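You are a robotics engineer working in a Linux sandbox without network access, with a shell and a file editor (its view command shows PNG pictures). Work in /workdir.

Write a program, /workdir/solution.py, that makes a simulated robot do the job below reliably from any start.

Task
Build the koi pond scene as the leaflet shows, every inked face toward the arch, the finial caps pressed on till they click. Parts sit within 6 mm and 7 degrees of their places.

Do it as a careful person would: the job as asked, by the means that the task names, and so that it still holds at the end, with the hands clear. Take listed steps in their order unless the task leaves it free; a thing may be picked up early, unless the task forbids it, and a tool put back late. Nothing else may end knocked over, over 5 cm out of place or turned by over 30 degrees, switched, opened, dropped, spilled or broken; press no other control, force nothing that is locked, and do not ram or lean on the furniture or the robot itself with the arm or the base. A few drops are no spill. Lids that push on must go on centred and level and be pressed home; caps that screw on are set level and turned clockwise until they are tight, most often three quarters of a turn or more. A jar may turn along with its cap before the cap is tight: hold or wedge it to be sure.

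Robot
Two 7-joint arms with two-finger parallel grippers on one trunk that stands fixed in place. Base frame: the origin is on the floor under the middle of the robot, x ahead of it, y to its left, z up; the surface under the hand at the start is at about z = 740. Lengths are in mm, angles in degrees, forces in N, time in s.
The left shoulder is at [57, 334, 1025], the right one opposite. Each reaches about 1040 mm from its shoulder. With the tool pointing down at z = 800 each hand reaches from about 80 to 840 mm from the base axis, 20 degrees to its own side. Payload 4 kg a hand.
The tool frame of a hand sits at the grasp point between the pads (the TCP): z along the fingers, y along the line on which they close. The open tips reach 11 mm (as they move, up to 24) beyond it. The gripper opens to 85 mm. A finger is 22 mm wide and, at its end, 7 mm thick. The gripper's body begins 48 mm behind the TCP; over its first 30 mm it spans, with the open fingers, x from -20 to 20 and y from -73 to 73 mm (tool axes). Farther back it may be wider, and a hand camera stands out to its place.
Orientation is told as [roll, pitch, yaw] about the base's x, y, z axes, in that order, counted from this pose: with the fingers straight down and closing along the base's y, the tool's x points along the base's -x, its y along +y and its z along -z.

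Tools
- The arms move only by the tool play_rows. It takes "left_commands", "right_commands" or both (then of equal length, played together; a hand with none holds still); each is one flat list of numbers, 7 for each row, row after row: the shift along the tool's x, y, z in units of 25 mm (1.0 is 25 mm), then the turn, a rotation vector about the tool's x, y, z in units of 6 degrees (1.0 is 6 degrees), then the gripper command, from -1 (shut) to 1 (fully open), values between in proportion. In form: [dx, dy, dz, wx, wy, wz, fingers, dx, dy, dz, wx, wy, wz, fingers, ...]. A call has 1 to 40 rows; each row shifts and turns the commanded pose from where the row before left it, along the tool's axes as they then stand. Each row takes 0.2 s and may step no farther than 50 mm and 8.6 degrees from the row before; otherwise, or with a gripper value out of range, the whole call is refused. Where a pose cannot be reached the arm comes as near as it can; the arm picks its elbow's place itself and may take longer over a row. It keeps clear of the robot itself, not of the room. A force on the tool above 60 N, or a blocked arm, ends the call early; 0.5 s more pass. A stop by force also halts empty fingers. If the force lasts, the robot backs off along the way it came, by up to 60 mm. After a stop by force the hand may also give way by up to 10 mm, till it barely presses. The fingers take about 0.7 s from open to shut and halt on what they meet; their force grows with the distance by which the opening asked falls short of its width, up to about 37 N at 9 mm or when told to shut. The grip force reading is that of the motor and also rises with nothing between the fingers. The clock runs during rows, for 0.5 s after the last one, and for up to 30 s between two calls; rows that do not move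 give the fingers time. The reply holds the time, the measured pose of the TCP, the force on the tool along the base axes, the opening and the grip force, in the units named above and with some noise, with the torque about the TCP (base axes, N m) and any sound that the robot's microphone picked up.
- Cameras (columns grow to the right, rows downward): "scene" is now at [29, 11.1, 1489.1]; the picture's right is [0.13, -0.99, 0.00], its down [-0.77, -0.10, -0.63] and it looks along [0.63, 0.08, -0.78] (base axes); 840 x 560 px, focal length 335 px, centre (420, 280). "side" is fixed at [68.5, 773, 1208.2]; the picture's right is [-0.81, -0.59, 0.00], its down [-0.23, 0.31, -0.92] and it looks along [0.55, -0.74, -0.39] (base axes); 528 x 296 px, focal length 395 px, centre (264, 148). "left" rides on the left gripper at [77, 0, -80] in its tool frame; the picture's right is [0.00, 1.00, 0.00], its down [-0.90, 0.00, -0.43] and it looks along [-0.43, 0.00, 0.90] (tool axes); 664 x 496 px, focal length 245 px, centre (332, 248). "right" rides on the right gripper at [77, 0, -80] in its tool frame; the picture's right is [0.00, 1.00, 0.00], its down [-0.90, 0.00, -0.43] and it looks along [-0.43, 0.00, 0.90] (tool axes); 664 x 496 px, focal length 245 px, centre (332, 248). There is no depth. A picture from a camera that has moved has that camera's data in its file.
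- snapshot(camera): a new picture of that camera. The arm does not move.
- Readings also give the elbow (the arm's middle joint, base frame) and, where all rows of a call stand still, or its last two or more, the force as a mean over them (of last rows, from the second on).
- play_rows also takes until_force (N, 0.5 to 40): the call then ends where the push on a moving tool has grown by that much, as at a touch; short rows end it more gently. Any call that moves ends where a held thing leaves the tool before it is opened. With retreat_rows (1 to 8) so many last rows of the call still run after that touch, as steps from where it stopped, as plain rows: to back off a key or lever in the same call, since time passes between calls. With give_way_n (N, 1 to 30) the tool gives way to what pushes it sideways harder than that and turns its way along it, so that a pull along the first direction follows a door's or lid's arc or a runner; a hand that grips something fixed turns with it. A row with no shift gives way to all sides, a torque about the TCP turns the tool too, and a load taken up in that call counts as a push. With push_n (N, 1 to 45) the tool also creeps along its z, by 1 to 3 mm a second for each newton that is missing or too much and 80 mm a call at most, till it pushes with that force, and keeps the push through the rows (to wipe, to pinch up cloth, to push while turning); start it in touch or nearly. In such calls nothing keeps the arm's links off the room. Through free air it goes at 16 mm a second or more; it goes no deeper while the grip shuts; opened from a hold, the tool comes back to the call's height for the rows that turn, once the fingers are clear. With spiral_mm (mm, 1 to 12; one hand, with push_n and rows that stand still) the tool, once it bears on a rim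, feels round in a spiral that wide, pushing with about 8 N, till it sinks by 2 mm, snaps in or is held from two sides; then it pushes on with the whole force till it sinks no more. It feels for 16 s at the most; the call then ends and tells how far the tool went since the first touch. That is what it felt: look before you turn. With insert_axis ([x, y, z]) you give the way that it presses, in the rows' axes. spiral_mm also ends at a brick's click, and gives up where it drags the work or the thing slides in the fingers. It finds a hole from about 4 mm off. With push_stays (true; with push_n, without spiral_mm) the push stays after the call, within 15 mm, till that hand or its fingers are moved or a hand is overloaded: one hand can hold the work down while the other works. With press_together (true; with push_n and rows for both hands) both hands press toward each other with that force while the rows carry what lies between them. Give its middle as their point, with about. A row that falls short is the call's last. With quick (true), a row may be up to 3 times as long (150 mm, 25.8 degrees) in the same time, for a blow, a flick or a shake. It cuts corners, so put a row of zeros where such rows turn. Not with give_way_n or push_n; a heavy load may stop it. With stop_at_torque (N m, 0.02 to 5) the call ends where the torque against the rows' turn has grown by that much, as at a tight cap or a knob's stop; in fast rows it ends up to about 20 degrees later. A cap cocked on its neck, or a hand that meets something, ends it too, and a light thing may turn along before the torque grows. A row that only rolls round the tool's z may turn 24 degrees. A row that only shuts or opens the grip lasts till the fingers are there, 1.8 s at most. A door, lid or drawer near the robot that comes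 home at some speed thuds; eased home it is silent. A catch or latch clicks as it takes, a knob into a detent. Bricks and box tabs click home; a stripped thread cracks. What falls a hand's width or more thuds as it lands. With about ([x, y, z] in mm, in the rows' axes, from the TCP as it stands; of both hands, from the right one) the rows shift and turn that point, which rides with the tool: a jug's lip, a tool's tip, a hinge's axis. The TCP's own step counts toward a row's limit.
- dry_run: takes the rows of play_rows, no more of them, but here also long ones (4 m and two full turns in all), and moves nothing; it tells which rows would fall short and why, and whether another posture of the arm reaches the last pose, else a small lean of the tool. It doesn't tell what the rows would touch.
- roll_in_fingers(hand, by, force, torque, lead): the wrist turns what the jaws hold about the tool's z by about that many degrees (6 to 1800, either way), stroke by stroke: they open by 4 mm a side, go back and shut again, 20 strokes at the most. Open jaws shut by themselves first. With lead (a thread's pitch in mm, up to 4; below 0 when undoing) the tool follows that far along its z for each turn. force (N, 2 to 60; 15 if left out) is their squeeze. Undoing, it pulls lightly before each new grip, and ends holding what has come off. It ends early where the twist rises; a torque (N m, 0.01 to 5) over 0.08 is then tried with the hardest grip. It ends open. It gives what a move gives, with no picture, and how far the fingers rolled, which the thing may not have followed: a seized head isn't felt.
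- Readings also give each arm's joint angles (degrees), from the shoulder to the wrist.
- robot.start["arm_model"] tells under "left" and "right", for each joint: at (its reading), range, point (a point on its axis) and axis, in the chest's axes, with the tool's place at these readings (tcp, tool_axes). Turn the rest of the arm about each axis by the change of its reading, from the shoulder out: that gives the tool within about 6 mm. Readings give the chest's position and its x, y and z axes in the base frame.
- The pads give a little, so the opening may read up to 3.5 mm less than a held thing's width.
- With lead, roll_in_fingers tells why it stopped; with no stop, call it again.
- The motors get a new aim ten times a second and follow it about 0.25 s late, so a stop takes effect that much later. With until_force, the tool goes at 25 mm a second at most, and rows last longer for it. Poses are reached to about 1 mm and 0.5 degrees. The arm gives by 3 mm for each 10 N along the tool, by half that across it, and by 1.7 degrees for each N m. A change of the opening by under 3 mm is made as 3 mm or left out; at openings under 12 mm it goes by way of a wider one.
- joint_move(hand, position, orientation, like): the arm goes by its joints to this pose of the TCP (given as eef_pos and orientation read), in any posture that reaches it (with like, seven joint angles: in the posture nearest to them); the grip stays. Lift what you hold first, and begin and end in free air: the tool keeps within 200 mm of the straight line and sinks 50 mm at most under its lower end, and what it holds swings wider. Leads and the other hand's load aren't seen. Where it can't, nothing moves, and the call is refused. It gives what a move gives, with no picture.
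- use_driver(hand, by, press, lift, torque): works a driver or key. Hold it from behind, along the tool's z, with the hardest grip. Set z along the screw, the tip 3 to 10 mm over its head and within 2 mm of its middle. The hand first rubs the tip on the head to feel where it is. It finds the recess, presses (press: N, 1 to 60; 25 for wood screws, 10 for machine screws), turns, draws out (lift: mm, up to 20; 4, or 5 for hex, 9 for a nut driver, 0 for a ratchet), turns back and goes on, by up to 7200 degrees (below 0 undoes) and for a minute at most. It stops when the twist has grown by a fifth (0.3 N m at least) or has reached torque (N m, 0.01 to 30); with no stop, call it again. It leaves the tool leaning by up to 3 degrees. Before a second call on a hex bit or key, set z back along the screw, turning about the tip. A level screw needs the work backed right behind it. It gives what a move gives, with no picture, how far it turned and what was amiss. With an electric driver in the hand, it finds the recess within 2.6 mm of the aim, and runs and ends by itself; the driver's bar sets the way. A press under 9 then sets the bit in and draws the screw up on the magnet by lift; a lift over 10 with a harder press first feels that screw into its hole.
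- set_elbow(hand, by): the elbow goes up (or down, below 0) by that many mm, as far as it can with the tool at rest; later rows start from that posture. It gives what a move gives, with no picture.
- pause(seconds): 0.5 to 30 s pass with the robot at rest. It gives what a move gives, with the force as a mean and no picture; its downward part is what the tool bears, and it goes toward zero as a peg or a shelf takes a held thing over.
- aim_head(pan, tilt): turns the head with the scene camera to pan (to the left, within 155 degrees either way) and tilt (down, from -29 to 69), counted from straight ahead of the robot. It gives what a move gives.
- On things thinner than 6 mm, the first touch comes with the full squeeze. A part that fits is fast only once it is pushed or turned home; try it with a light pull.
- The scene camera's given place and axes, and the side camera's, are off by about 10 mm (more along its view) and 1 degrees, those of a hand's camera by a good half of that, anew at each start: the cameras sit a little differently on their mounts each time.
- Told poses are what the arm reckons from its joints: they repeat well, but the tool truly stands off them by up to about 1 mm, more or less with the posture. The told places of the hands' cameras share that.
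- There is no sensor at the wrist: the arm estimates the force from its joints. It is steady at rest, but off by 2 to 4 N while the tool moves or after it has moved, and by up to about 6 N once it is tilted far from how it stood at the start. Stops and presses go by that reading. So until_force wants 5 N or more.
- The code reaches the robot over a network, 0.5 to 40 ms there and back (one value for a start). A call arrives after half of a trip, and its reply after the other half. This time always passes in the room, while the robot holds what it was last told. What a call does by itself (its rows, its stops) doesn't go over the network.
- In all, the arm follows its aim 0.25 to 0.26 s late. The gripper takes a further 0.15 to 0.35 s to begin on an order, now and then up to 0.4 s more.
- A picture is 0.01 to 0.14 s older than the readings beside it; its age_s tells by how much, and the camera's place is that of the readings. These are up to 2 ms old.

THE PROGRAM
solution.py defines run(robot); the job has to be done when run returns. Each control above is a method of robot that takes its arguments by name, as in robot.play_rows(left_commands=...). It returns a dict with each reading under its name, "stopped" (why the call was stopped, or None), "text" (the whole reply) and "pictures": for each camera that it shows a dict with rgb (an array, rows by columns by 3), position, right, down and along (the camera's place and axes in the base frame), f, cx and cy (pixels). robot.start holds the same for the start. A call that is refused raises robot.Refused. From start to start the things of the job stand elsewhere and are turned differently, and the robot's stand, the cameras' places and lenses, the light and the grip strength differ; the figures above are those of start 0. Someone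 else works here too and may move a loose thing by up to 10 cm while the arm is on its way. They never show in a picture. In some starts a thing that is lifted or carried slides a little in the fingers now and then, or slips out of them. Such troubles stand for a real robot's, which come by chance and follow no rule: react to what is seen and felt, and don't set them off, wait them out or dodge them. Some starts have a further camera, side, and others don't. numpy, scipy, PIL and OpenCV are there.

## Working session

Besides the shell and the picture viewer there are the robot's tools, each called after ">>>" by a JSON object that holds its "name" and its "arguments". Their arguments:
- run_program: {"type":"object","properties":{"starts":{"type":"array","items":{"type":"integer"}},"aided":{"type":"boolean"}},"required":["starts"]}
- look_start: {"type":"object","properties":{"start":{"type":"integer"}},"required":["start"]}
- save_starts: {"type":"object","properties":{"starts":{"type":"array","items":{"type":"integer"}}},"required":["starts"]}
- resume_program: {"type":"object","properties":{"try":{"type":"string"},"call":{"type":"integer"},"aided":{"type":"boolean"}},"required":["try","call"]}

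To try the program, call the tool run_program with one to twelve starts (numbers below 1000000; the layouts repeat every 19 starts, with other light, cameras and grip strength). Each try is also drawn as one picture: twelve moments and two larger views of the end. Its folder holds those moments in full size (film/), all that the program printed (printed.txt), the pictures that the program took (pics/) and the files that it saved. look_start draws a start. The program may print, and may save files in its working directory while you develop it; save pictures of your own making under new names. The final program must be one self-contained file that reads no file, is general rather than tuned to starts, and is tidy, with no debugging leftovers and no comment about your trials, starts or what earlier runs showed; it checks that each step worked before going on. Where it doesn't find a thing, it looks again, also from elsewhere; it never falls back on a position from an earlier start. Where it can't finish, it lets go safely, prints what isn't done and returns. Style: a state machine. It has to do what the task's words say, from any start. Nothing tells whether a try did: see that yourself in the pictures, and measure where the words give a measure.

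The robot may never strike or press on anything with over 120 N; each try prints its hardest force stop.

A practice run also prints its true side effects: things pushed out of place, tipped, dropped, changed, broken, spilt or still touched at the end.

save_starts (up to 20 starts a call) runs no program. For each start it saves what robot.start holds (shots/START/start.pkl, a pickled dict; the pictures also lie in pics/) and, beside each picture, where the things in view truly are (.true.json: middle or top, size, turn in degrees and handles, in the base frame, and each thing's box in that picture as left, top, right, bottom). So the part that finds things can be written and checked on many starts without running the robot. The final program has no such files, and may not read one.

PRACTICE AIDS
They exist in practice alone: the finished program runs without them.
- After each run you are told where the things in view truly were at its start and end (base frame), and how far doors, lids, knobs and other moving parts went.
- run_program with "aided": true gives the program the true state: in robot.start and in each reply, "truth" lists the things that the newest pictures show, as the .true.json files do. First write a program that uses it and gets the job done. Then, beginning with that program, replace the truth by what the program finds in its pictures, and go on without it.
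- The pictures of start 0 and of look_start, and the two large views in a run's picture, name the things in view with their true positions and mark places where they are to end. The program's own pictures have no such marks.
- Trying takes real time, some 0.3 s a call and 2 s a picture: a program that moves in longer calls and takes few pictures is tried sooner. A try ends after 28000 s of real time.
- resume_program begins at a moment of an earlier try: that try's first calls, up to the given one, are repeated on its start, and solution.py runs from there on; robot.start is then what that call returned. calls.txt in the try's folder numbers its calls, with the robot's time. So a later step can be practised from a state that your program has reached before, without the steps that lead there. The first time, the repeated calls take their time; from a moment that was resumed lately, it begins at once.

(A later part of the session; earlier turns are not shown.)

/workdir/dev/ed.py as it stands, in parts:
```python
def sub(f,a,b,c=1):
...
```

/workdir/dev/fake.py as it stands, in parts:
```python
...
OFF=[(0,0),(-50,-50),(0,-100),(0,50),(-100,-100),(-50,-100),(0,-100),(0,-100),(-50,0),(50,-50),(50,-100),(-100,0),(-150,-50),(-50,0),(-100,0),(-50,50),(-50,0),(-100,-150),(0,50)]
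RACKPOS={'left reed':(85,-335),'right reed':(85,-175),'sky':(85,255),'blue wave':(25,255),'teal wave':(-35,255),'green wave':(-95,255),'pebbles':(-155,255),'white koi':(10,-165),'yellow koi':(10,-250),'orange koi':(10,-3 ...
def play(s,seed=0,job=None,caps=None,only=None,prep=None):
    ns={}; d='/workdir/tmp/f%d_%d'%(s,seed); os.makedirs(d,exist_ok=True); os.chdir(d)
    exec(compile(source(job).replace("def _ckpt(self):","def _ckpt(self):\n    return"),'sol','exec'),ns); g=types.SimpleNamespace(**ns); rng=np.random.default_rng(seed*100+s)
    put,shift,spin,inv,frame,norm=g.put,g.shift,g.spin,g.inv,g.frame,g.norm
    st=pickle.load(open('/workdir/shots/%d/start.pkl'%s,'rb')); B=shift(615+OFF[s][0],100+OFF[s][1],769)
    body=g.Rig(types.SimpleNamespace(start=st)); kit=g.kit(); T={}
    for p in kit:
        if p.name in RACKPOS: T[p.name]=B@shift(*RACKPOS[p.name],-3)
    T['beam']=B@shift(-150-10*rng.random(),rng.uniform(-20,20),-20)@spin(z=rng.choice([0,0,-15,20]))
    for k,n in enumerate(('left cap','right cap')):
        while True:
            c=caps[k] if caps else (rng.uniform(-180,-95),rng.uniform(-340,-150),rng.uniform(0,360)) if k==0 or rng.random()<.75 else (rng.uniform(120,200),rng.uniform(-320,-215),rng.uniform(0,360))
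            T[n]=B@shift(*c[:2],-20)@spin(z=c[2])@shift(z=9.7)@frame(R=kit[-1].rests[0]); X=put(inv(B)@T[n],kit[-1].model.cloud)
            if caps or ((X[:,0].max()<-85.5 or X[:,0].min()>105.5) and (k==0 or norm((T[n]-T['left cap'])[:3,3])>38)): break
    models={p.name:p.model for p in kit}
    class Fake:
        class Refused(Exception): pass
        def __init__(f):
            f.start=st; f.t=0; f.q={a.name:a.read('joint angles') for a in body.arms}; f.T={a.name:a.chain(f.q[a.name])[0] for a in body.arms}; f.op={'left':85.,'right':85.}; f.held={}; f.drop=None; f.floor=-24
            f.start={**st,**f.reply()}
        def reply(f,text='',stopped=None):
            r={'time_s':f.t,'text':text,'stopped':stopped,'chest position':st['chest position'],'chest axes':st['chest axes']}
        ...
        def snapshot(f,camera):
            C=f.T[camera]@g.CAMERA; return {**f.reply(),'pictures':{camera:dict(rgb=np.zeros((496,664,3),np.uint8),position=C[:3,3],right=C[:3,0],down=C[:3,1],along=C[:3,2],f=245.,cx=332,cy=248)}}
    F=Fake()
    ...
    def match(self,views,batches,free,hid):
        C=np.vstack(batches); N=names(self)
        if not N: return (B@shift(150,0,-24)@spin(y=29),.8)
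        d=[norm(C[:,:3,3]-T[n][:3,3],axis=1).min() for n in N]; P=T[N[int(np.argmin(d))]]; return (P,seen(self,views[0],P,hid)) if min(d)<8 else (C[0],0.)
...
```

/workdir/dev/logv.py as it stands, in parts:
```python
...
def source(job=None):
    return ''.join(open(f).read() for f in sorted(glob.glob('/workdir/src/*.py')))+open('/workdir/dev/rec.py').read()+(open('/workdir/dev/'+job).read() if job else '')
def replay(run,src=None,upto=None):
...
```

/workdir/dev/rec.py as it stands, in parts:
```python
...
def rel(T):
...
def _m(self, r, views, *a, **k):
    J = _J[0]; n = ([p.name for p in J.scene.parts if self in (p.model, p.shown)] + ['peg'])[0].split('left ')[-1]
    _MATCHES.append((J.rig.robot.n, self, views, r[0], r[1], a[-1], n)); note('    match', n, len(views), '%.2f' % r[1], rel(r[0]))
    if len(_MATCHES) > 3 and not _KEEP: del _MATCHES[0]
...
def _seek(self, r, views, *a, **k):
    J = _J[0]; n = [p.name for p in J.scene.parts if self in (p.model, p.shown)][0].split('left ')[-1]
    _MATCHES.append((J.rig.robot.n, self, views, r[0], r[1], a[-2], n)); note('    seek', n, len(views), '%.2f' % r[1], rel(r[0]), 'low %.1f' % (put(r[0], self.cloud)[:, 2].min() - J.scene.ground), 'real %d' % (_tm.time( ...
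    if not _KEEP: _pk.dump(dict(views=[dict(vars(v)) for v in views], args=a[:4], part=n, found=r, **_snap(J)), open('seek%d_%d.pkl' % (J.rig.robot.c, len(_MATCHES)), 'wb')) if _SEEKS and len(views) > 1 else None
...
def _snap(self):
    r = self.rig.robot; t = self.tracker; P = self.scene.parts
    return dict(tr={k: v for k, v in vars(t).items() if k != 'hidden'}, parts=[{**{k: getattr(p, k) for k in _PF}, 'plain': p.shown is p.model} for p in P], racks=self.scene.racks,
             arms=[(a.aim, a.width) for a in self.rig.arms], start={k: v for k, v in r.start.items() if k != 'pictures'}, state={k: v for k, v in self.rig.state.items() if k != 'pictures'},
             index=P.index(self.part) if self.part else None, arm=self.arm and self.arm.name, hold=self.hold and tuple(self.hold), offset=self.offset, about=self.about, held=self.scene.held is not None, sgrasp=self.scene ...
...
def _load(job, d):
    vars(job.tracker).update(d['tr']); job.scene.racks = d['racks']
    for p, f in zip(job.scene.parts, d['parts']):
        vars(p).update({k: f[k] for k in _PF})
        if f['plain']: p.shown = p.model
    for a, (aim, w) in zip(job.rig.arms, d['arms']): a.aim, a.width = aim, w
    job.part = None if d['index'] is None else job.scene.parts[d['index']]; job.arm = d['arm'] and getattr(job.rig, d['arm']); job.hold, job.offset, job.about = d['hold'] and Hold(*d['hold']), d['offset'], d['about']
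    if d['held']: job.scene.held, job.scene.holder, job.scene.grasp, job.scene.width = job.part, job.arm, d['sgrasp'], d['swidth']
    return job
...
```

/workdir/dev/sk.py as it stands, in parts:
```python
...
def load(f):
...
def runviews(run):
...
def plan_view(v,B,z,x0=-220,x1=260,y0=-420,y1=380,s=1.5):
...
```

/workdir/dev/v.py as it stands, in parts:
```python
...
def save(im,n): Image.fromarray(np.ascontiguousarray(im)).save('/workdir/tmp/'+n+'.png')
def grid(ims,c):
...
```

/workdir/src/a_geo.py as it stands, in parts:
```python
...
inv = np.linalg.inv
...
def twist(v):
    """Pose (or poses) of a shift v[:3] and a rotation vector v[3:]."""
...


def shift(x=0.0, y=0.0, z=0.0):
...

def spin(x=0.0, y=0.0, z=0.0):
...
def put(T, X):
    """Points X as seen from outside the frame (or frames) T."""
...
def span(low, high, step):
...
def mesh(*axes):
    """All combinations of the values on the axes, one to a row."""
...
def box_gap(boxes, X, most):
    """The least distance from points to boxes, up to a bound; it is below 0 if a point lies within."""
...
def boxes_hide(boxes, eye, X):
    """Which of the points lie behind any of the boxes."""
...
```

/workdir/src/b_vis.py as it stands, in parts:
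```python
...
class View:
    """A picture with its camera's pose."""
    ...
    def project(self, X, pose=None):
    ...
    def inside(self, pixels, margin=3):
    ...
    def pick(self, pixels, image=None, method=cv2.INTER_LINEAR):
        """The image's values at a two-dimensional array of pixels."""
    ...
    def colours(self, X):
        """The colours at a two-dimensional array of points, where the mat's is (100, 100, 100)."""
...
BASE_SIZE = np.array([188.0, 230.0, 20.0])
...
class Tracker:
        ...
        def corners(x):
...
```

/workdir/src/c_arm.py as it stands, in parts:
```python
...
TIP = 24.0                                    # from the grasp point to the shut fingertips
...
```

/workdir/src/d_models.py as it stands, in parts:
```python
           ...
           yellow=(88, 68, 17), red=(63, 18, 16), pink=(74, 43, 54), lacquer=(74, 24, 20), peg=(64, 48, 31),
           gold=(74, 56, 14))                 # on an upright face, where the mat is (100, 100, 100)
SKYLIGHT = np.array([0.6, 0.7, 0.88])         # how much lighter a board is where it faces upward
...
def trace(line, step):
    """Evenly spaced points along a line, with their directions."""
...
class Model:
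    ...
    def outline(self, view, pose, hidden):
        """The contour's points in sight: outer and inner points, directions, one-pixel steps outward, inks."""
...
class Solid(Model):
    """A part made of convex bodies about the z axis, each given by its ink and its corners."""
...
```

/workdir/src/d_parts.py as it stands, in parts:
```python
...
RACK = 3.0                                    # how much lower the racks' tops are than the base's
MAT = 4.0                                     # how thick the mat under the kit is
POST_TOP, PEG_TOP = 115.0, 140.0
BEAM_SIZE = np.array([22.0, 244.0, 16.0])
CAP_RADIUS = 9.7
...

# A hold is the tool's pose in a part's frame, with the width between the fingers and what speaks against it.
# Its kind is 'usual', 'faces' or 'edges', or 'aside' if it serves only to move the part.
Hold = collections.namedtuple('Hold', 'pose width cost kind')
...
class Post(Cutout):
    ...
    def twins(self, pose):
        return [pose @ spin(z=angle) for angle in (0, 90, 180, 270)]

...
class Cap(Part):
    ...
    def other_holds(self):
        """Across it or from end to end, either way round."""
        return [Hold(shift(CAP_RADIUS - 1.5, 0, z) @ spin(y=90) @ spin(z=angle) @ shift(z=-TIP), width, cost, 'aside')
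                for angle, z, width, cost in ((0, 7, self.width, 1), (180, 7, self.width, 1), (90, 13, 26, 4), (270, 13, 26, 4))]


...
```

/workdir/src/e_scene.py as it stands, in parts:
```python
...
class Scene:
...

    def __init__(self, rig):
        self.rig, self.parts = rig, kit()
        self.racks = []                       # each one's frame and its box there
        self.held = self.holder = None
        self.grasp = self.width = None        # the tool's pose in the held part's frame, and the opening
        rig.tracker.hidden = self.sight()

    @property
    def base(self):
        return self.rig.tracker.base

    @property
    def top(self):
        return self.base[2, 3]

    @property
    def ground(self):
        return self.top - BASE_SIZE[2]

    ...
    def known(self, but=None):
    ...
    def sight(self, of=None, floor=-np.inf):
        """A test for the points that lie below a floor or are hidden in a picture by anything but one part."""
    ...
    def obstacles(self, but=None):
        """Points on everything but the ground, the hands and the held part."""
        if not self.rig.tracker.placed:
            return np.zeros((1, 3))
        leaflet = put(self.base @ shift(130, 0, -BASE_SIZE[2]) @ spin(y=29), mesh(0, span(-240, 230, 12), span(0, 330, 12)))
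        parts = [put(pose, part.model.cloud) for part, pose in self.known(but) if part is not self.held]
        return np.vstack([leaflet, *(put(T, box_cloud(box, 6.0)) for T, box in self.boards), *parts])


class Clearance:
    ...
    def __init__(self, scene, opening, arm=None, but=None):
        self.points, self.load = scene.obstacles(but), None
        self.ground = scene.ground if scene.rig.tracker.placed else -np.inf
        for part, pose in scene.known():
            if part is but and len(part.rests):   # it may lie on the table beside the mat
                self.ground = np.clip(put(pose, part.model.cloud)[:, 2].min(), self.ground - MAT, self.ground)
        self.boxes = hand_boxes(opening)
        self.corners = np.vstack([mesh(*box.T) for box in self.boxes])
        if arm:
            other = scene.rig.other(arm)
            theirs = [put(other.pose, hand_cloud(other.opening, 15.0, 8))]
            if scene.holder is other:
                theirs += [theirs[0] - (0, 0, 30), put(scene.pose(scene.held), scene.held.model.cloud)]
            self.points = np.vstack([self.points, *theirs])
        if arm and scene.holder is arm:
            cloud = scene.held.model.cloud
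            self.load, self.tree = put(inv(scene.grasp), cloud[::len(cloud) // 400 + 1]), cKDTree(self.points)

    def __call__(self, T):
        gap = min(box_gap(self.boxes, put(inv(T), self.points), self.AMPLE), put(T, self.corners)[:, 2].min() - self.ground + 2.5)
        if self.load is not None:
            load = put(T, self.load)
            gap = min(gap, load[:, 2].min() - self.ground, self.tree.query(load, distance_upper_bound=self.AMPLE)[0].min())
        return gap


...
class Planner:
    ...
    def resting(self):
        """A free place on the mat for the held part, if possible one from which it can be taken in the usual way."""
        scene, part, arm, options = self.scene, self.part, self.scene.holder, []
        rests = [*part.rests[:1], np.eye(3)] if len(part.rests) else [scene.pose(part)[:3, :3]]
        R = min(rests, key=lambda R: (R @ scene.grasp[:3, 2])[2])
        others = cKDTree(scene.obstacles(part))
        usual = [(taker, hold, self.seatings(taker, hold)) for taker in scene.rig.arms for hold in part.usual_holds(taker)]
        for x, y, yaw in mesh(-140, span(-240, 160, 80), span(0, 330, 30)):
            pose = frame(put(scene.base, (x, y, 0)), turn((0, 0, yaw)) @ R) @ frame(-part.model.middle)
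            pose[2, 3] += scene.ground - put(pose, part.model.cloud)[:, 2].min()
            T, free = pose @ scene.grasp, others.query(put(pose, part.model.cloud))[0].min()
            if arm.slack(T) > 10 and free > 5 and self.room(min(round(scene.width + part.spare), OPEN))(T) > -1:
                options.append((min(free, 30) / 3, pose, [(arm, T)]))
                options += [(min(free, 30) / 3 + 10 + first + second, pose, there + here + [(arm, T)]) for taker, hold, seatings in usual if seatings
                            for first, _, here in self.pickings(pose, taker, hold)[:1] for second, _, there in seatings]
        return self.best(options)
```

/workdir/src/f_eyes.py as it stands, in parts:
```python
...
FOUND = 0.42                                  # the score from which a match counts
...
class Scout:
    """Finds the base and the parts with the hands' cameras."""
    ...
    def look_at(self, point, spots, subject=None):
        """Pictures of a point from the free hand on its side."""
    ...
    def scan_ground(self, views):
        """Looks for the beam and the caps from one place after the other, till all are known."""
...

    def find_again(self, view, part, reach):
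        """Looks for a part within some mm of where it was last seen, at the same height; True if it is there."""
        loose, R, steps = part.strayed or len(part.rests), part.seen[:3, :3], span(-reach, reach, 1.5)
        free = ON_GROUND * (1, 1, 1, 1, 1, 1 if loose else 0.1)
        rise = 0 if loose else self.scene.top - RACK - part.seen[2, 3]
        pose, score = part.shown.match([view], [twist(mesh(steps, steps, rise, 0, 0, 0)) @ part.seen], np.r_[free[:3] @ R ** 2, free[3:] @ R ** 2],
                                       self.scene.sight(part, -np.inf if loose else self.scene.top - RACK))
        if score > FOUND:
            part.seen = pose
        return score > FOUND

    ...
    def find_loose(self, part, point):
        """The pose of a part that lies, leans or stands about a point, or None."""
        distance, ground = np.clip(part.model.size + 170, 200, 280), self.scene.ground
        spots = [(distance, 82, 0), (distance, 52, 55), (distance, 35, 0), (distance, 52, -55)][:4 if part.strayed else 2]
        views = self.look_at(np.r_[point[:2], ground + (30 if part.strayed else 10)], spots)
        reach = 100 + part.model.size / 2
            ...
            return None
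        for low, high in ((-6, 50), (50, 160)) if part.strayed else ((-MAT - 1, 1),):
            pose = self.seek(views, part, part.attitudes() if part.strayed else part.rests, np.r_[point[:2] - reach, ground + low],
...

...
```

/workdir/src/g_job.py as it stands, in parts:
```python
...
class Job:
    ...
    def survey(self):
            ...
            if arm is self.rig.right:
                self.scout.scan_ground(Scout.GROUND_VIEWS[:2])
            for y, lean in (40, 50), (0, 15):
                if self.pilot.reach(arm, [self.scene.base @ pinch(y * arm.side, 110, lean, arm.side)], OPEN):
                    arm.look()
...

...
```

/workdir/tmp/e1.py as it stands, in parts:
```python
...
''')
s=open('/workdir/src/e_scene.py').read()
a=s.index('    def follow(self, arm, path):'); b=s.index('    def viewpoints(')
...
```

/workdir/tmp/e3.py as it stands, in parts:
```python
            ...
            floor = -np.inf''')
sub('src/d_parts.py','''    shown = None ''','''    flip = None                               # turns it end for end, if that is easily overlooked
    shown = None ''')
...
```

View /workdir/tmp/a.png

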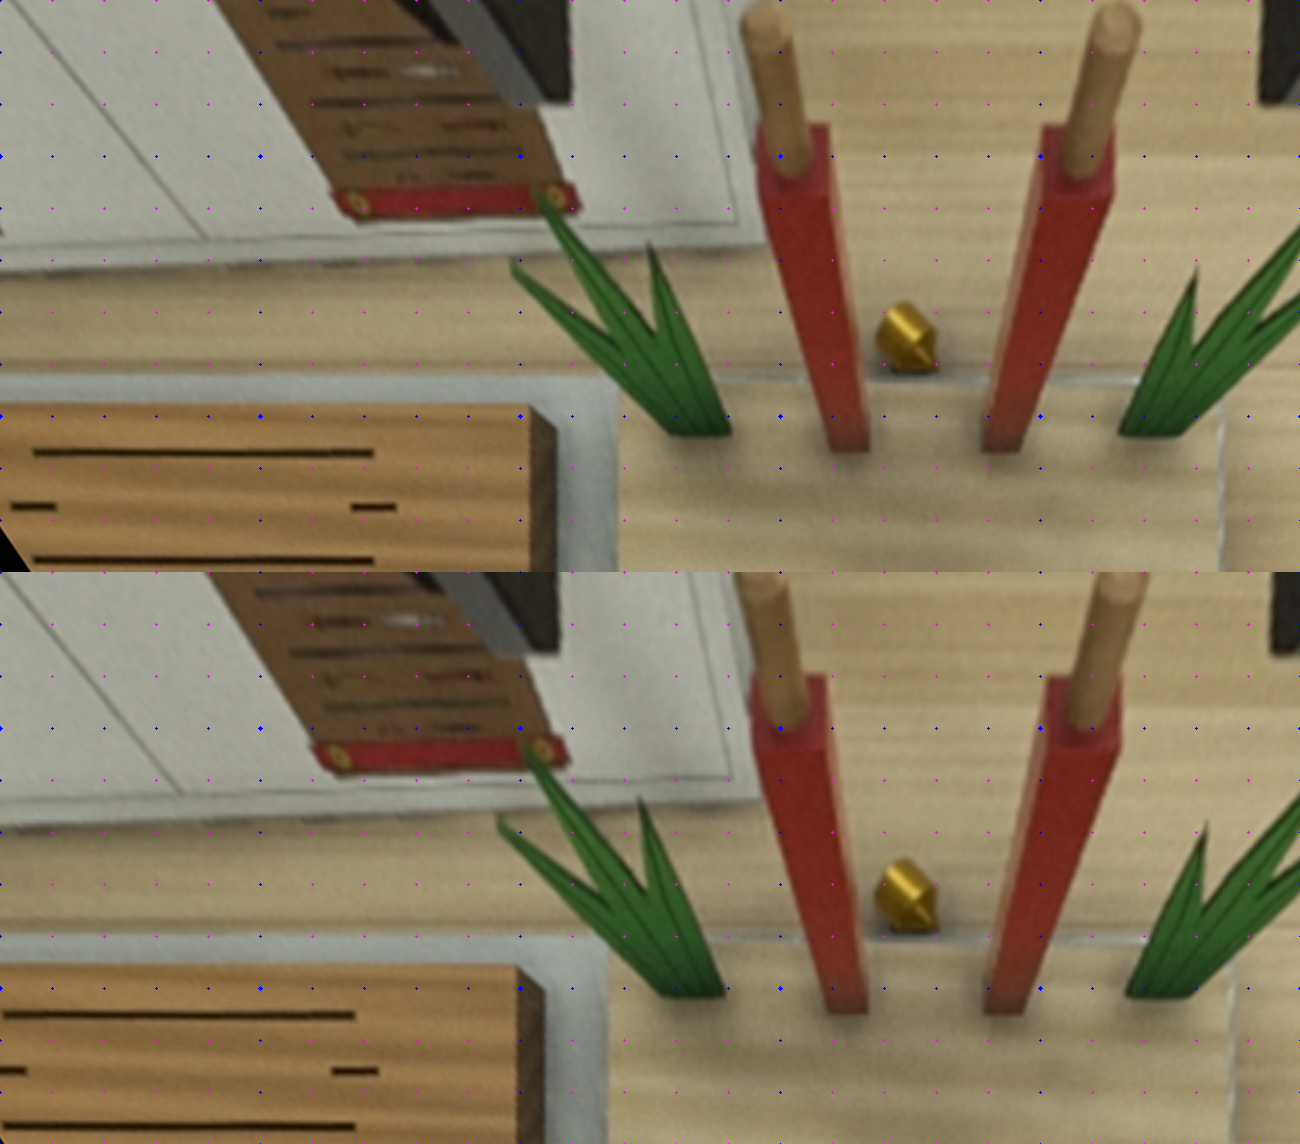

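View /workdir/tmp/b.png

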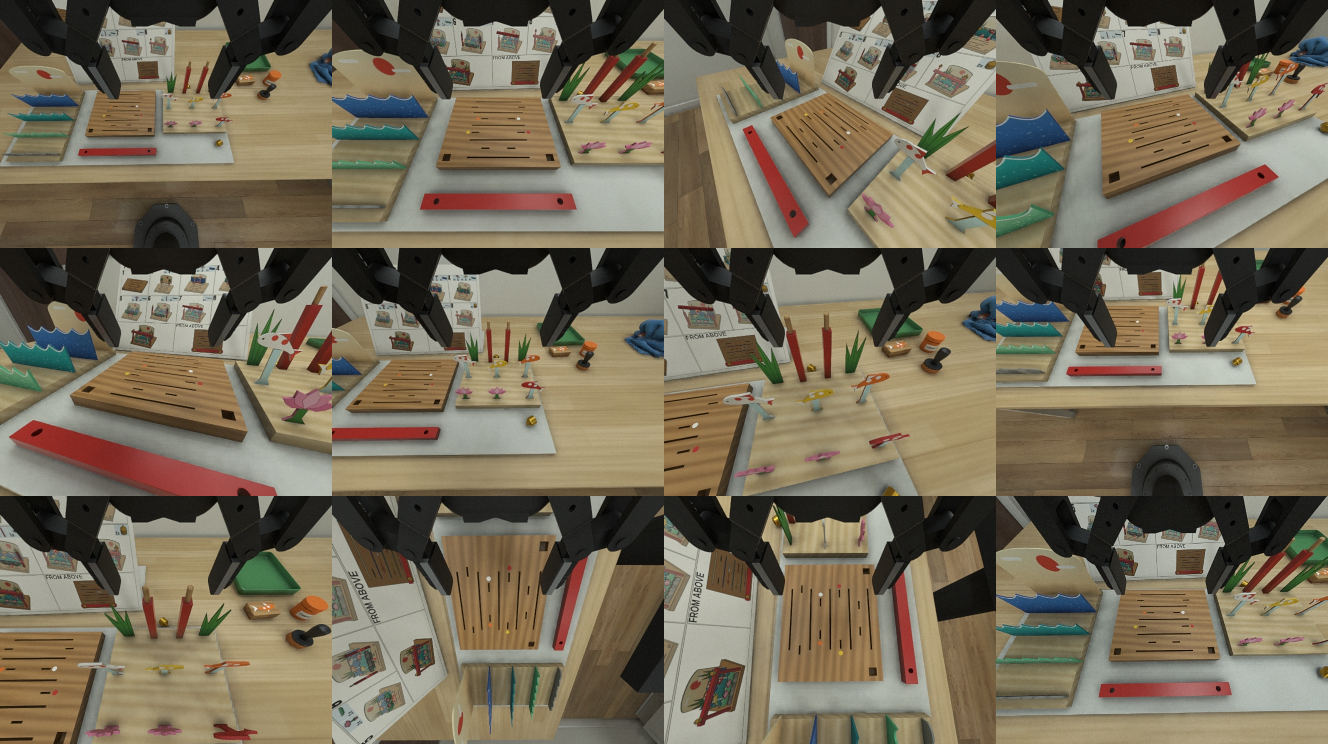

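```bash
cd /workdir/dev; export OMP_NUM_THREADS=1; python - <<'EOF'
from sk import *
from fake import OFF
ims=[]
for s in range(19):
    st=pickle.load(open('/workdir/shots/%d/start.pkl'%s,'rb')); v=View(st['pictures']['scene']); B=shift(615+OFF[s][0],100+OFF[s][1],769)
    if s in (3,11,13,15):
        for cam in 'scene','right':
            v=View(st['pictures'][cam]); im=plan_view(v,B,-25,20,260,-460,-60,1.6); cv2.putText(im,'%d %s'%(s,cam),(5,20),0,.7,(255,0,0),2); ims.append(im)
save(grid(ims,2),'a')
V=runviews('018_start3'); B=V[-1].base; W=runviews('018_start1')
save(np.vstack([plan_view(V[7],B,-20,-240,-100,-420,420,1.6),plan_view(V[14],B,-20,-240,140,-420,420,1.6),plan_view(W[7],W[-1].base,-20,-240,140,-420,420,1.6)]),'b')
EOF
```

```text
(no output)
```

View /workdir/tmp/a.png

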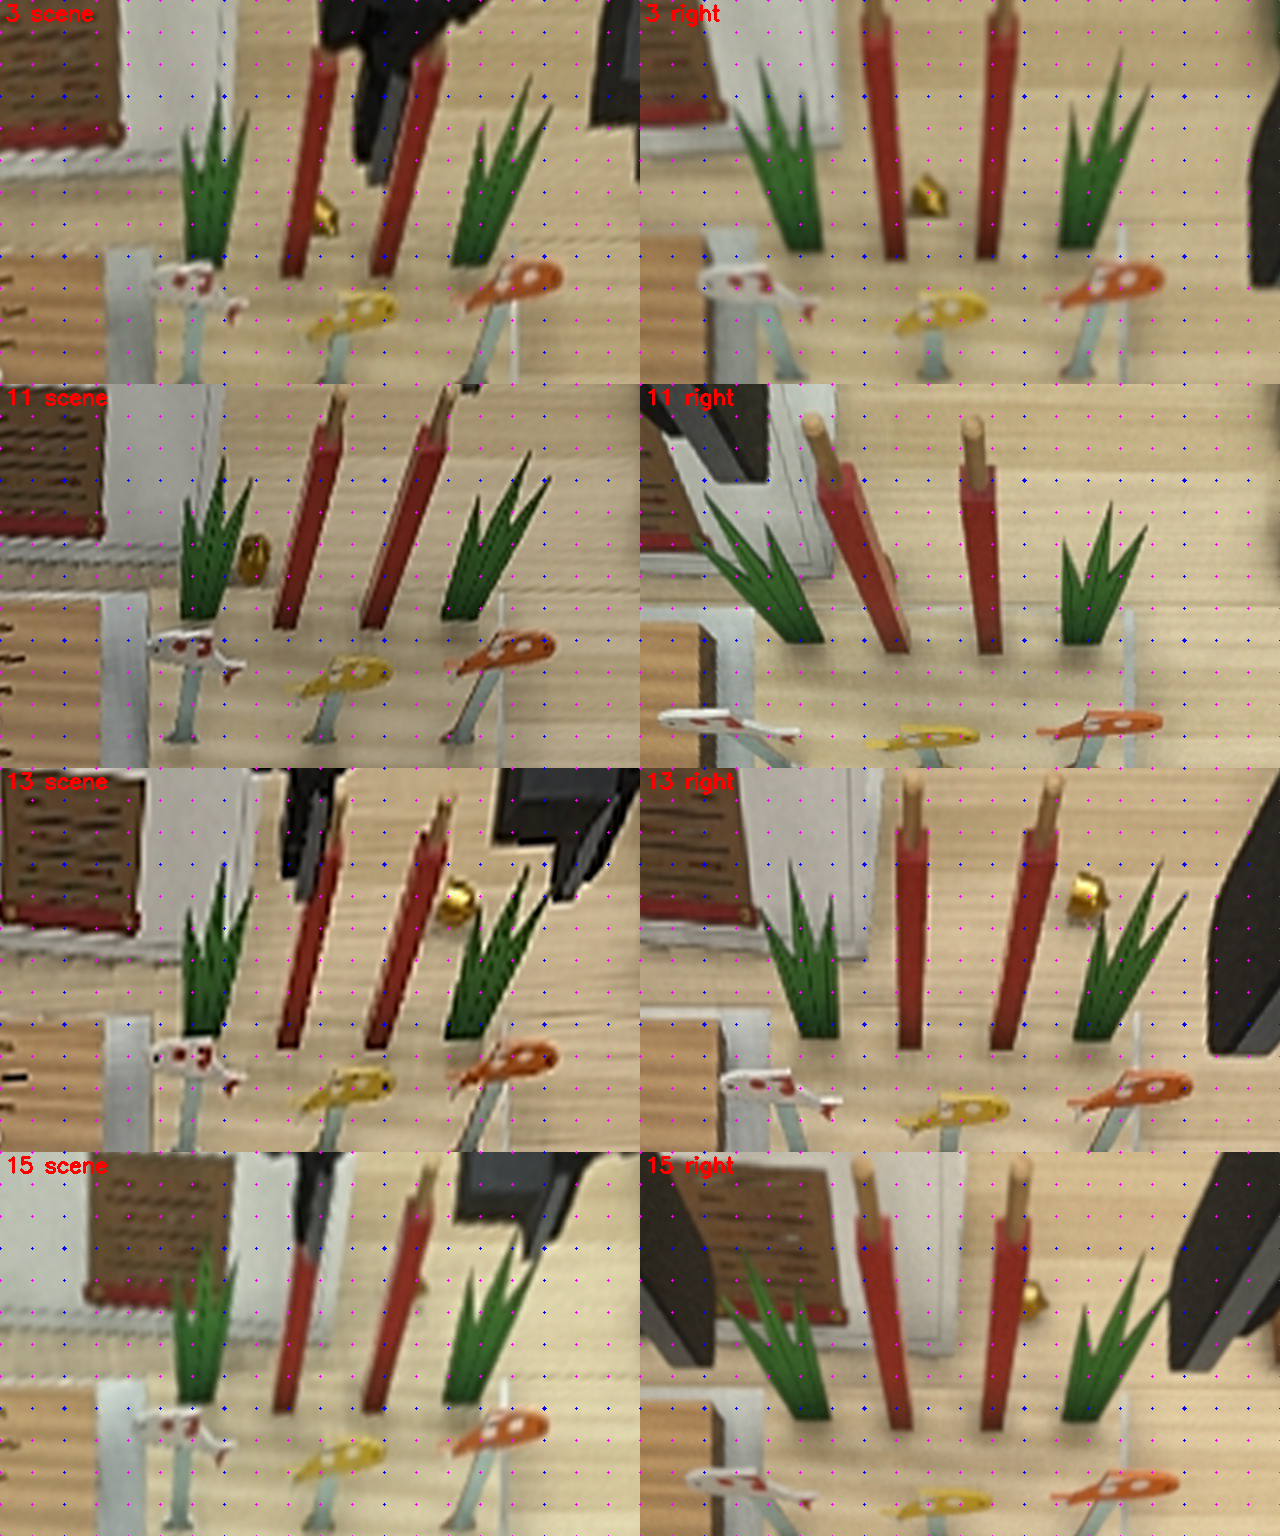

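View /workdir/tmp/b.png

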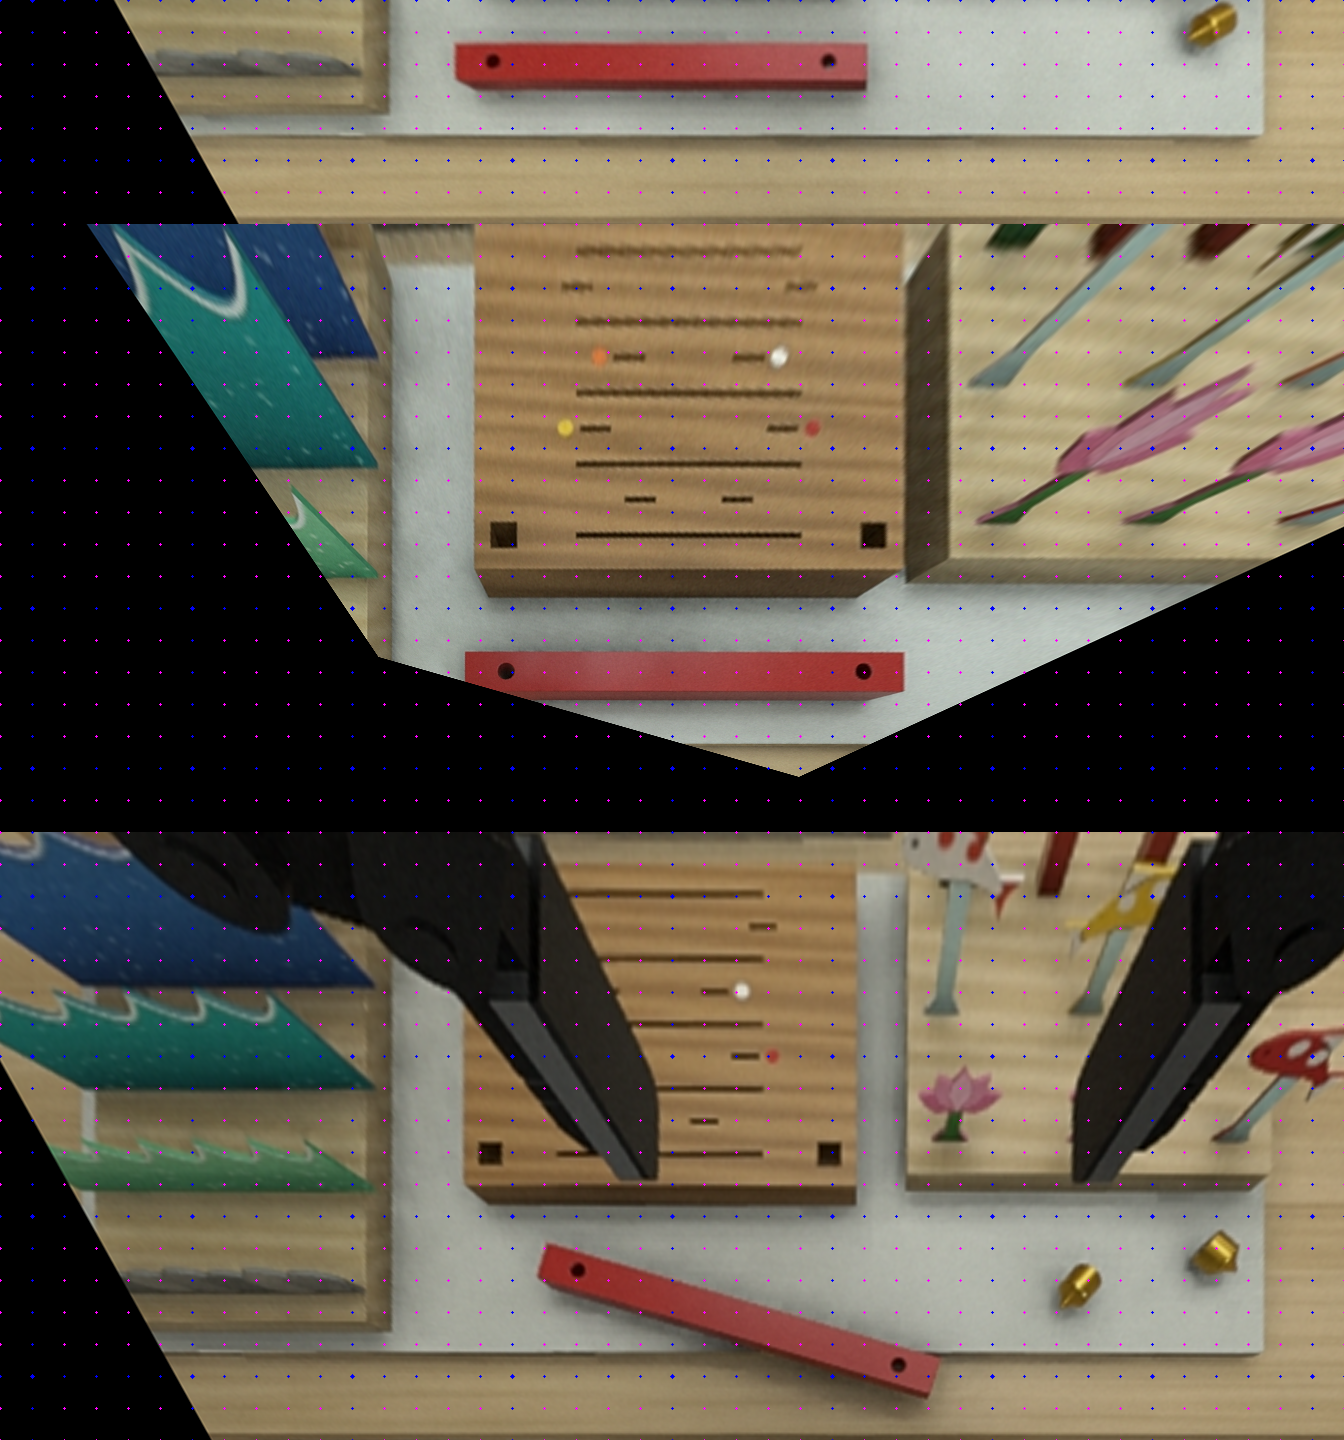

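```bash
cd /workdir/dev; export OMP_NUM_THREADS=1; python - <<'EOF'
from sk import *
for run in '018_start3','018_start1':
  V=runviews(run); B=V[-1].base
  for name,(x0,x1,y0,y1) in dict(front=(-235,-195,60,200),front2=(-235,-195,-340,-200),right=(-150,-20,-440,-385),back=(122,132,-100,100),foot=(125,200,-190,100)).items():
    xs,ys=span(x0,x1,.7),span(y0,y1,.7); out=[]
    for z in span(-34,-16,1):
        X=put(B,mesh(xs,ys,z)); I=[]
        for v in V[2:]:
            px=v.project(X); hid=np.any([boxes_hide(b,put(u,v.eye),put(u,X[::50])) for u,b in v.hands],0).mean()
            if v.inside(px).all() and hid==0 and put(inv(B),v.eye)[2]>150:
                a=v.pick(px.reshape(len(xs),len(ys),2)).sum(2); a=cv2.GaussianBlur(a,(0,0),1.5)-cv2.GaussianBlur(a,(0,0),6); I.append(a.ravel()/a.std())
        out.append(np.corrcoef(I)[np.triu_indices(len(I),1)].mean() if len(I)>1 else 0)
    print(run,name,len(I),span(-34,-16,1)[np.argmax(out)],np.round(out,2)[::2])
V=runviews('018_start3'); save(grid([up(np.uint8(V[5].rgb[::-1,::-1][330:430,300:480]),5),up(np.uint8(V[2].rgb[::-1,::-1][250:350,100:280]),5)],1),'a')
EOF
```

```text
018_start3 front 5 -29.0 [0.14 0.29 0.88 0.9  0.65 0.32 0.2  0.19 0.12 0.09]
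018_start3 front2 4 -29.0 [0.17 0.72 0.93 0.9  0.72 0.45 0.22 0.09 0.06 0.01]
018_start3 right 3 -28.0 [0.07 0.19 0.31 0.36 0.33 0.23 0.16 0.15 0.18 0.22]
018_start3 back 7 -16.0 [-0.05  0.02  0.22  0.23  0.36  0.27  0.15  0.11  0.16  0.36]
018_start3 foot 1 -27.0 [0.2  0.23 0.27 0.3  0.2  0.22 0.12 0.   0.   0.  ]
018_start1 front 5 -29.0 [0.28 0.25 0.83 0.81 0.62 0.4  0.33 0.3  0.2  0.11]
018_start1 front2 4 -29.0 [ 0.05  0.2   0.79  0.87  0.65  0.31  0.09  0.07  0.06 -0.01]
018_start1 right 3 -29.0 [0.05 0.18 0.29 0.3  0.25 0.2  0.19 0.18 0.19 0.2 ]
018_start1 back 5 -20.0 [-0.02 -0.04  0.04  0.    0.17  0.16  0.31  0.38  0.23  0.04]
018_start1 foot 0 -25.0 [-0.07 -0.08  0.02  0.01  0.04  0.    0.    0.    0.    0.  ]
```

View /workdir/tmp/a.png

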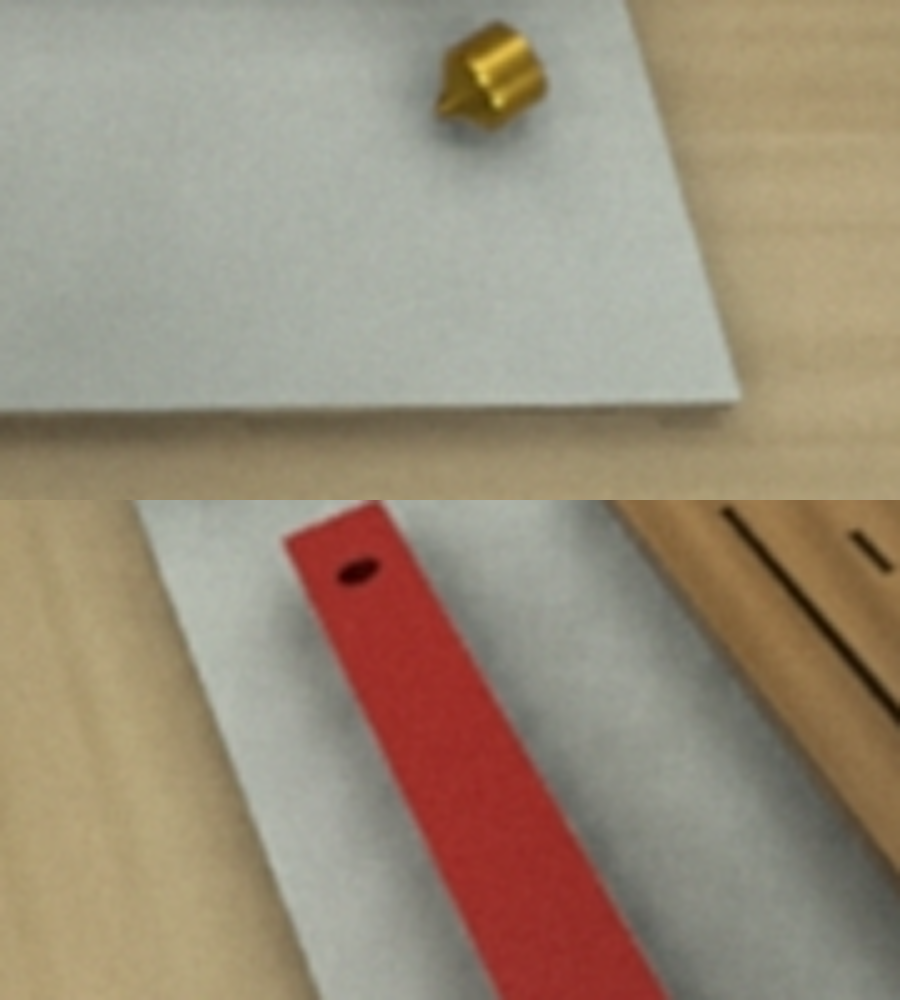

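```bash
cd /workdir/dev; export OMP_NUM_THREADS=1; PYTHONPATH=.:$PYTHONPATH python - <<'EOF'
from ed import sub
sub('src/d_models.py',"gold=(74, 56, 14))                 # on","gold=(74, 56, 14), paper=(92, 91, 86))   # on")
sub('src/d_parts.py',"MAT = 4.0                                     # how thick the mat under the kit is\n",
"MAT = np.array([(-185, -370, -29), (115, 345, -20.0)])   # the plate under the kit, as a box in the base's frame\n")
sub('src/d_parts.py','''# A hold is the tool's''','''def leaflet():
    return Solid(('paper', mesh((0, 1), (-210, 210), (0, 297))))


# A hold is the tool's''')
sub('src/d_parts.py',"return [pose @ spin(z=angle) for angle in (0, 90, 180, 270)]","return [pose @ spin(z=angle) for angle in ((0, 90, 180, 270) if self.strayed else (0,))]")
sub('src/d_parts.py','''        """Across it or from end to end, either way round."""
        return [Hold(shift(CAP_RADIUS - 1.5, 0, z) @ spin(y=90) @ spin(z=angle) @ shift(z=-TIP), width, cost, 'aside')
                for angle, z, width, cost in ((0, 7, self.width, 1), (180, 7, self.width, 1), (90, 13, 26, 4), (270, 13, 26, 4))]
''','''        """For a cap that lies awkwardly: across it, also askew or by its rim alone, or from end to end."""
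        ways = [(z, skew, self.width, 1 + abs(z - 7) / 6 + abs(skew) / 12) for z, skew in mesh((7, 0, -5, 15), (0, 20, -20))] + [(13, 90, 26, 5)]
        holds = []
        for (z, skew, width, cost), (over, lean, roll) in itertools.product(ways, mesh((0, 180), (0, 25, -25), (0, 12, -12))):
            T = spin(z=roll) @ spin(y=90) @ spin(z=skew + over) @ spin(y=lean)
            lowest = put(T, mesh((-11, 11), (-width / 2 - 12, width / 2 + 12), 0))[:, 0].max()
            if lowest < 7:
                holds.append(Hold(shift(CAP_RADIUS - 1.5 - lowest, 0, z) @ T @ shift(z=-TIP), width, cost + lowest / 3, 'aside'))
        return holds
''')
sub('src/e_scene.py','''        self.held = self.holder = None
        self.grasp''','''        self.leaflet = shift(130, 0, MAT[0, 2]) @ spin(y=29), 35   # its foot in the base's frame, and how much wider it may be
        self.held = self.holder = None
        self.grasp''')
sub('src/e_scene.py','''    @property
    def ground(self):
        return self.top - BASE_SIZE[2]
''','''    def ground(self, X):
        """The height of the mat or of the table under each point."""
        if not self.rig.tracker.placed:
            return -np.inf
        X = put(inv(self.base), X)[..., :2]
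        return self.top + np.where(((X > MAT[0, :2]) & (X < MAT[1, :2])).all(-1), MAT[1, 2], MAT[0, 2])
''')
sub('src/e_scene.py','''        leaflet = put(self.base @ shift(130, 0, -BASE_SIZE[2]) @ spin(y=29), mesh(0, span(-240, 230, 12), span(0, 330, 12)))
''','''        foot, more = self.leaflet
        leaflet = put(self.base @ foot, mesh(-3, span(-210 - more, 210 + more, 9), span(0, 300 + more, 9)))
        rim = put(self.base, trace(np.c_[mesh(*MAT.T[:2])[[0, 1, 3, 2, 0]], np.full(5, MAT[1, 2] - 2)], 5)[0])
''')
sub('src/e_scene.py',"return np.vstack([leaflet, *(put","return np.vstack([leaflet, rim, *(put")
sub('src/e_scene.py','''        self.points, self.load = scene.obstacles(but), None
        self.ground = scene.ground if scene.rig.tracker.placed else -np.inf
        for part, pose in scene.known():
            if part is but and len(part.rests):   # it may lie on the table beside the mat
                self.ground = np.clip(put(pose, part.model.cloud)[:, 2].min(), self.ground - MAT, self.ground)
''','''        self.points, self.ground, self.load = scene.obstacles(but), scene.ground, None
''')
sub('src/e_scene.py','''        gap = min(box_gap(self.boxes, put(inv(T), self.points), self.AMPLE), put(T, self.corners)[:, 2].min() - self.ground + 2.5)
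        if self.load is not None:
            load = put(T, self.load)
            gap = min(gap, load[:, 2].min() - self.ground, self.tree.query(load, distance_upper_bound=self.AMPLE)[0].min())
''','''        corners = put(T, self.corners)
        gap = min(box_gap(self.boxes, put(inv(T), self.points), self.AMPLE), (corners[:, 2] - self.ground(corners)).min() + 2.5)
        if self.load is not None:
            load = put(T, self.load)
            gap = min(gap, (load[:, 2] - self.ground(load)).min(), self.tree.query(load, distance_upper_bound=self.AMPLE)[0].min())
''')
sub('src/e_scene.py',"pose[2, 3] += scene.ground - put(pose, part.model.cloud)[:, 2].min()","pose[2, 3] += scene.top + MAT[1, 2] - put(pose, part.model.cloud)[:, 2].min()")
sub('src/f_eyes.py',"np.clip(part.model.size + 170, 200, 280), self.scene.ground","np.clip(part.model.size + 170, 200, 280), self.scene.top + MAT[0, 2]")
sub('src/f_eyes.py',"ground + (30 if part.strayed else 10)]","ground + (40 if part.strayed else 15)]")
sub('src/f_eyes.py',"((-6, 50), (50, 160)) if part.strayed else ((-MAT - 1, 1),)","((-2, 60), (60, 170)) if part.strayed else ((-1, 11),)")
sub('src/f_eyes.py','''    def find_again(self''','''    def find_leaflet(self):
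        """Measures where the leaflet stands; till then the hands keep far from it."""
        model, base = leaflet(), self.scene.base
        batches = [base @ twist(mesh(span(115, 200, 2.5), span(-50, 50, 2.5), MAT[0, 2], 0, 0, yaw)) @ spin(y=30) for yaw in span(-8, 8, 1)]
        for view in self.look_at(put(base, (130, -200, 0)), [(320, 65, 0)]):
            pose, score = model.match([view], batches, np.array([3, 3, 1, 1, 1, 1]), self.scene.sight(model))
            if score > FOUND:
                self.scene.leaflet = inv(base) @ pose, 4

    def find_again(self''')
sub('src/g_job.py',"                self.scout.scan_ground(Scout.GROUND_VIEWS[:2])\n","                self.scout.scan_ground(Scout.GROUND_VIEWS[:2])\n                self.scout.find_leaflet()\n")
sub('dev/rec.py',"- J.scene.ground)","- J.scene.top + 20)")
sub('dev/rec.py',"+ ['peg'])[0]","+ ['leaflet'])[0]")
sub('dev/rec.py',"racks=self.scene.racks,","racks=self.scene.racks, leaflet=self.scene.leaflet,")
sub('dev/rec.py',"job.scene.racks = d['racks']\n","job.scene.racks = d['racks']; job.scene.leaflet = d.get('leaflet', job.scene.leaflet)\n")
sub('dev/fake.py',"if not N: return (B@shift(150,0,-24)@spin(y=29),.8)","if not N: return (B@shift(*LEAF.get(s,(160,0)),-29)@spin(y=30),.8)")
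sub('dev/fake.py',"def play(","LEAF={3:(162,10),11:(133,20),13:(145,0),15:(135,-42)}\nCAPS={3:[(-117,-335,240),(133.8,-243.4,208)],11:[(-120,-250,30),(130,-214,0)],13:[(-120,-250,130),(180,-335,270)],15:[(-120,-250,200),(165,-295,270)]}\ndef play(")
sub('dev/fake.py',"    for k,n in enumerate(('left cap','right cap')):","    caps=caps or CAPS.get(s)\n    for k,n in enumerate(('left cap','right cap')):")
sub('dev/fake.py',"T[n]=B@shift(*c[:2],-20)@","T[n]=B@shift(*c[:2],-20 if c[0]<115 else -29)@")
sub('dev/fake.py',"rng.uniform(120,200)","rng.uniform(130,200)")
sub('dev/fake.py',"X[:,0].min()>105.5","X[:,0].min()>115")
sub('dev/fake.py',"f.floor=-24","f.floor=-29")
EOF
cat > lf.py <<'EOF'
from sk import *
ims=[]
def test(job,v,name):
    model,base=leaflet(),job.scene.base; t=time.time()
    batches = [base @ twist(mesh(span(115, 200, 2.5), span(-50, 50, 2.5), MAT[0, 2], 0, 0, yaw)) @ spin(y=30) for yaw in span(-8, 8, 1)]
    pose,score=model.match([v],batches,np.array([3,3,1,1,1,1]),job.scene.sight(model)); print(name,'%.2f'%score,rel(pose),put(inv(base)@pose,(0,-210,0)),'%.1f'%(time.time()-t))
    im=np.uint8(v.rgb).copy()
    for q in v.project(put(pose,model.outline(v,pose,job.scene.sight(model))[0])): cv2.circle(im,np.int32(q),1,(255,0,255),-1)
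    ims.append(im[::-1,::-1])
    X=put(pose,mesh(0,span(-205,205,3),(4,))); print('   ink',np.median(v.colours(X[None])[0][v.inside(v.project(X))],0))
for run in '018_start3','018_start1':
    V=runviews(run); job,_,d=load(run+'/ck7*')if run[-1]=='1' else load(run+'/ck8*')
    for k in (5,6,8) if run[-1]=='3' else (5,6,1): test(job,V[k],run+' %d'%k)
save(grid(ims,3),'a')
EOF
ls ../runs/018_start3/ck* | head -30; python lf.py
```

```text
../runs/018_start3/ck112.pkl
../runs/018_start3/ck119.pkl
../runs/018_start3/ck135.pkl
../runs/018_start3/ck140.pkl
../runs/018_start3/ck153.pkl
../runs/018_start3/ck164.pkl
../runs/018_start3/ck176.pkl
../runs/018_start3/ck180.pkl
../runs/018_start3/ck201.pkl
../runs/018_start3/ck212.pkl
../runs/018_start3/ck222.pkl
../runs/018_start3/ck226.pkl
../runs/018_start3/ck238.pkl
../runs/018_start3/ck264.pkl
../runs/018_start3/ck274.pkl
../runs/018_start3/ck284.pkl
../runs/018_start3/ck294.pkl
../runs/018_start3/ck80.pkl
../runs/018_start3/ck84.pkl
../runs/018_start3/ck91.pkl
../runs/018_start3/ck96.pkl
018_start3 5 0.66 [169.78  39.84 -29.74  -1.66  30.3   -1.17] [ 167.25 -170.04  -22.82] 0.5
   ink [111.3  107.23 105.05]
018_start3 6 0.81 [167.33  17.57 -28.8   -0.68  30.31   1.67] [ 173.81 -192.33  -27.99] 0.4
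   ink [117.56 113.31 110.5 ]
018_start3 8 0.73 [164.97  18.14 -28.91  -0.36  29.95   2.19] [ 172.96 -191.7   -29.71] 0.4
   ink [121.74 117.4  115.01]
018_start1 5 0.51 [154.98  -4.82 -28.36   0.59  31.4   -0.19] [ 153.74 -214.8   -30.23] 0.4
   ink [105.25 101.82  99.55]
018_start1 6 0.73 [152.69   2.6  -28.63   0.27  30.    -0.99] [ 148.95 -207.37  -28.66] 0.3
   ink [122.75 118.85 115.61]
018_start1 1 0.87 [146.55  -4.89 -28.6    0.45  30.    -1.09] [ 142.32 -214.85  -29.18] 0.4
   ink [107.39 103.91 101.21]
```

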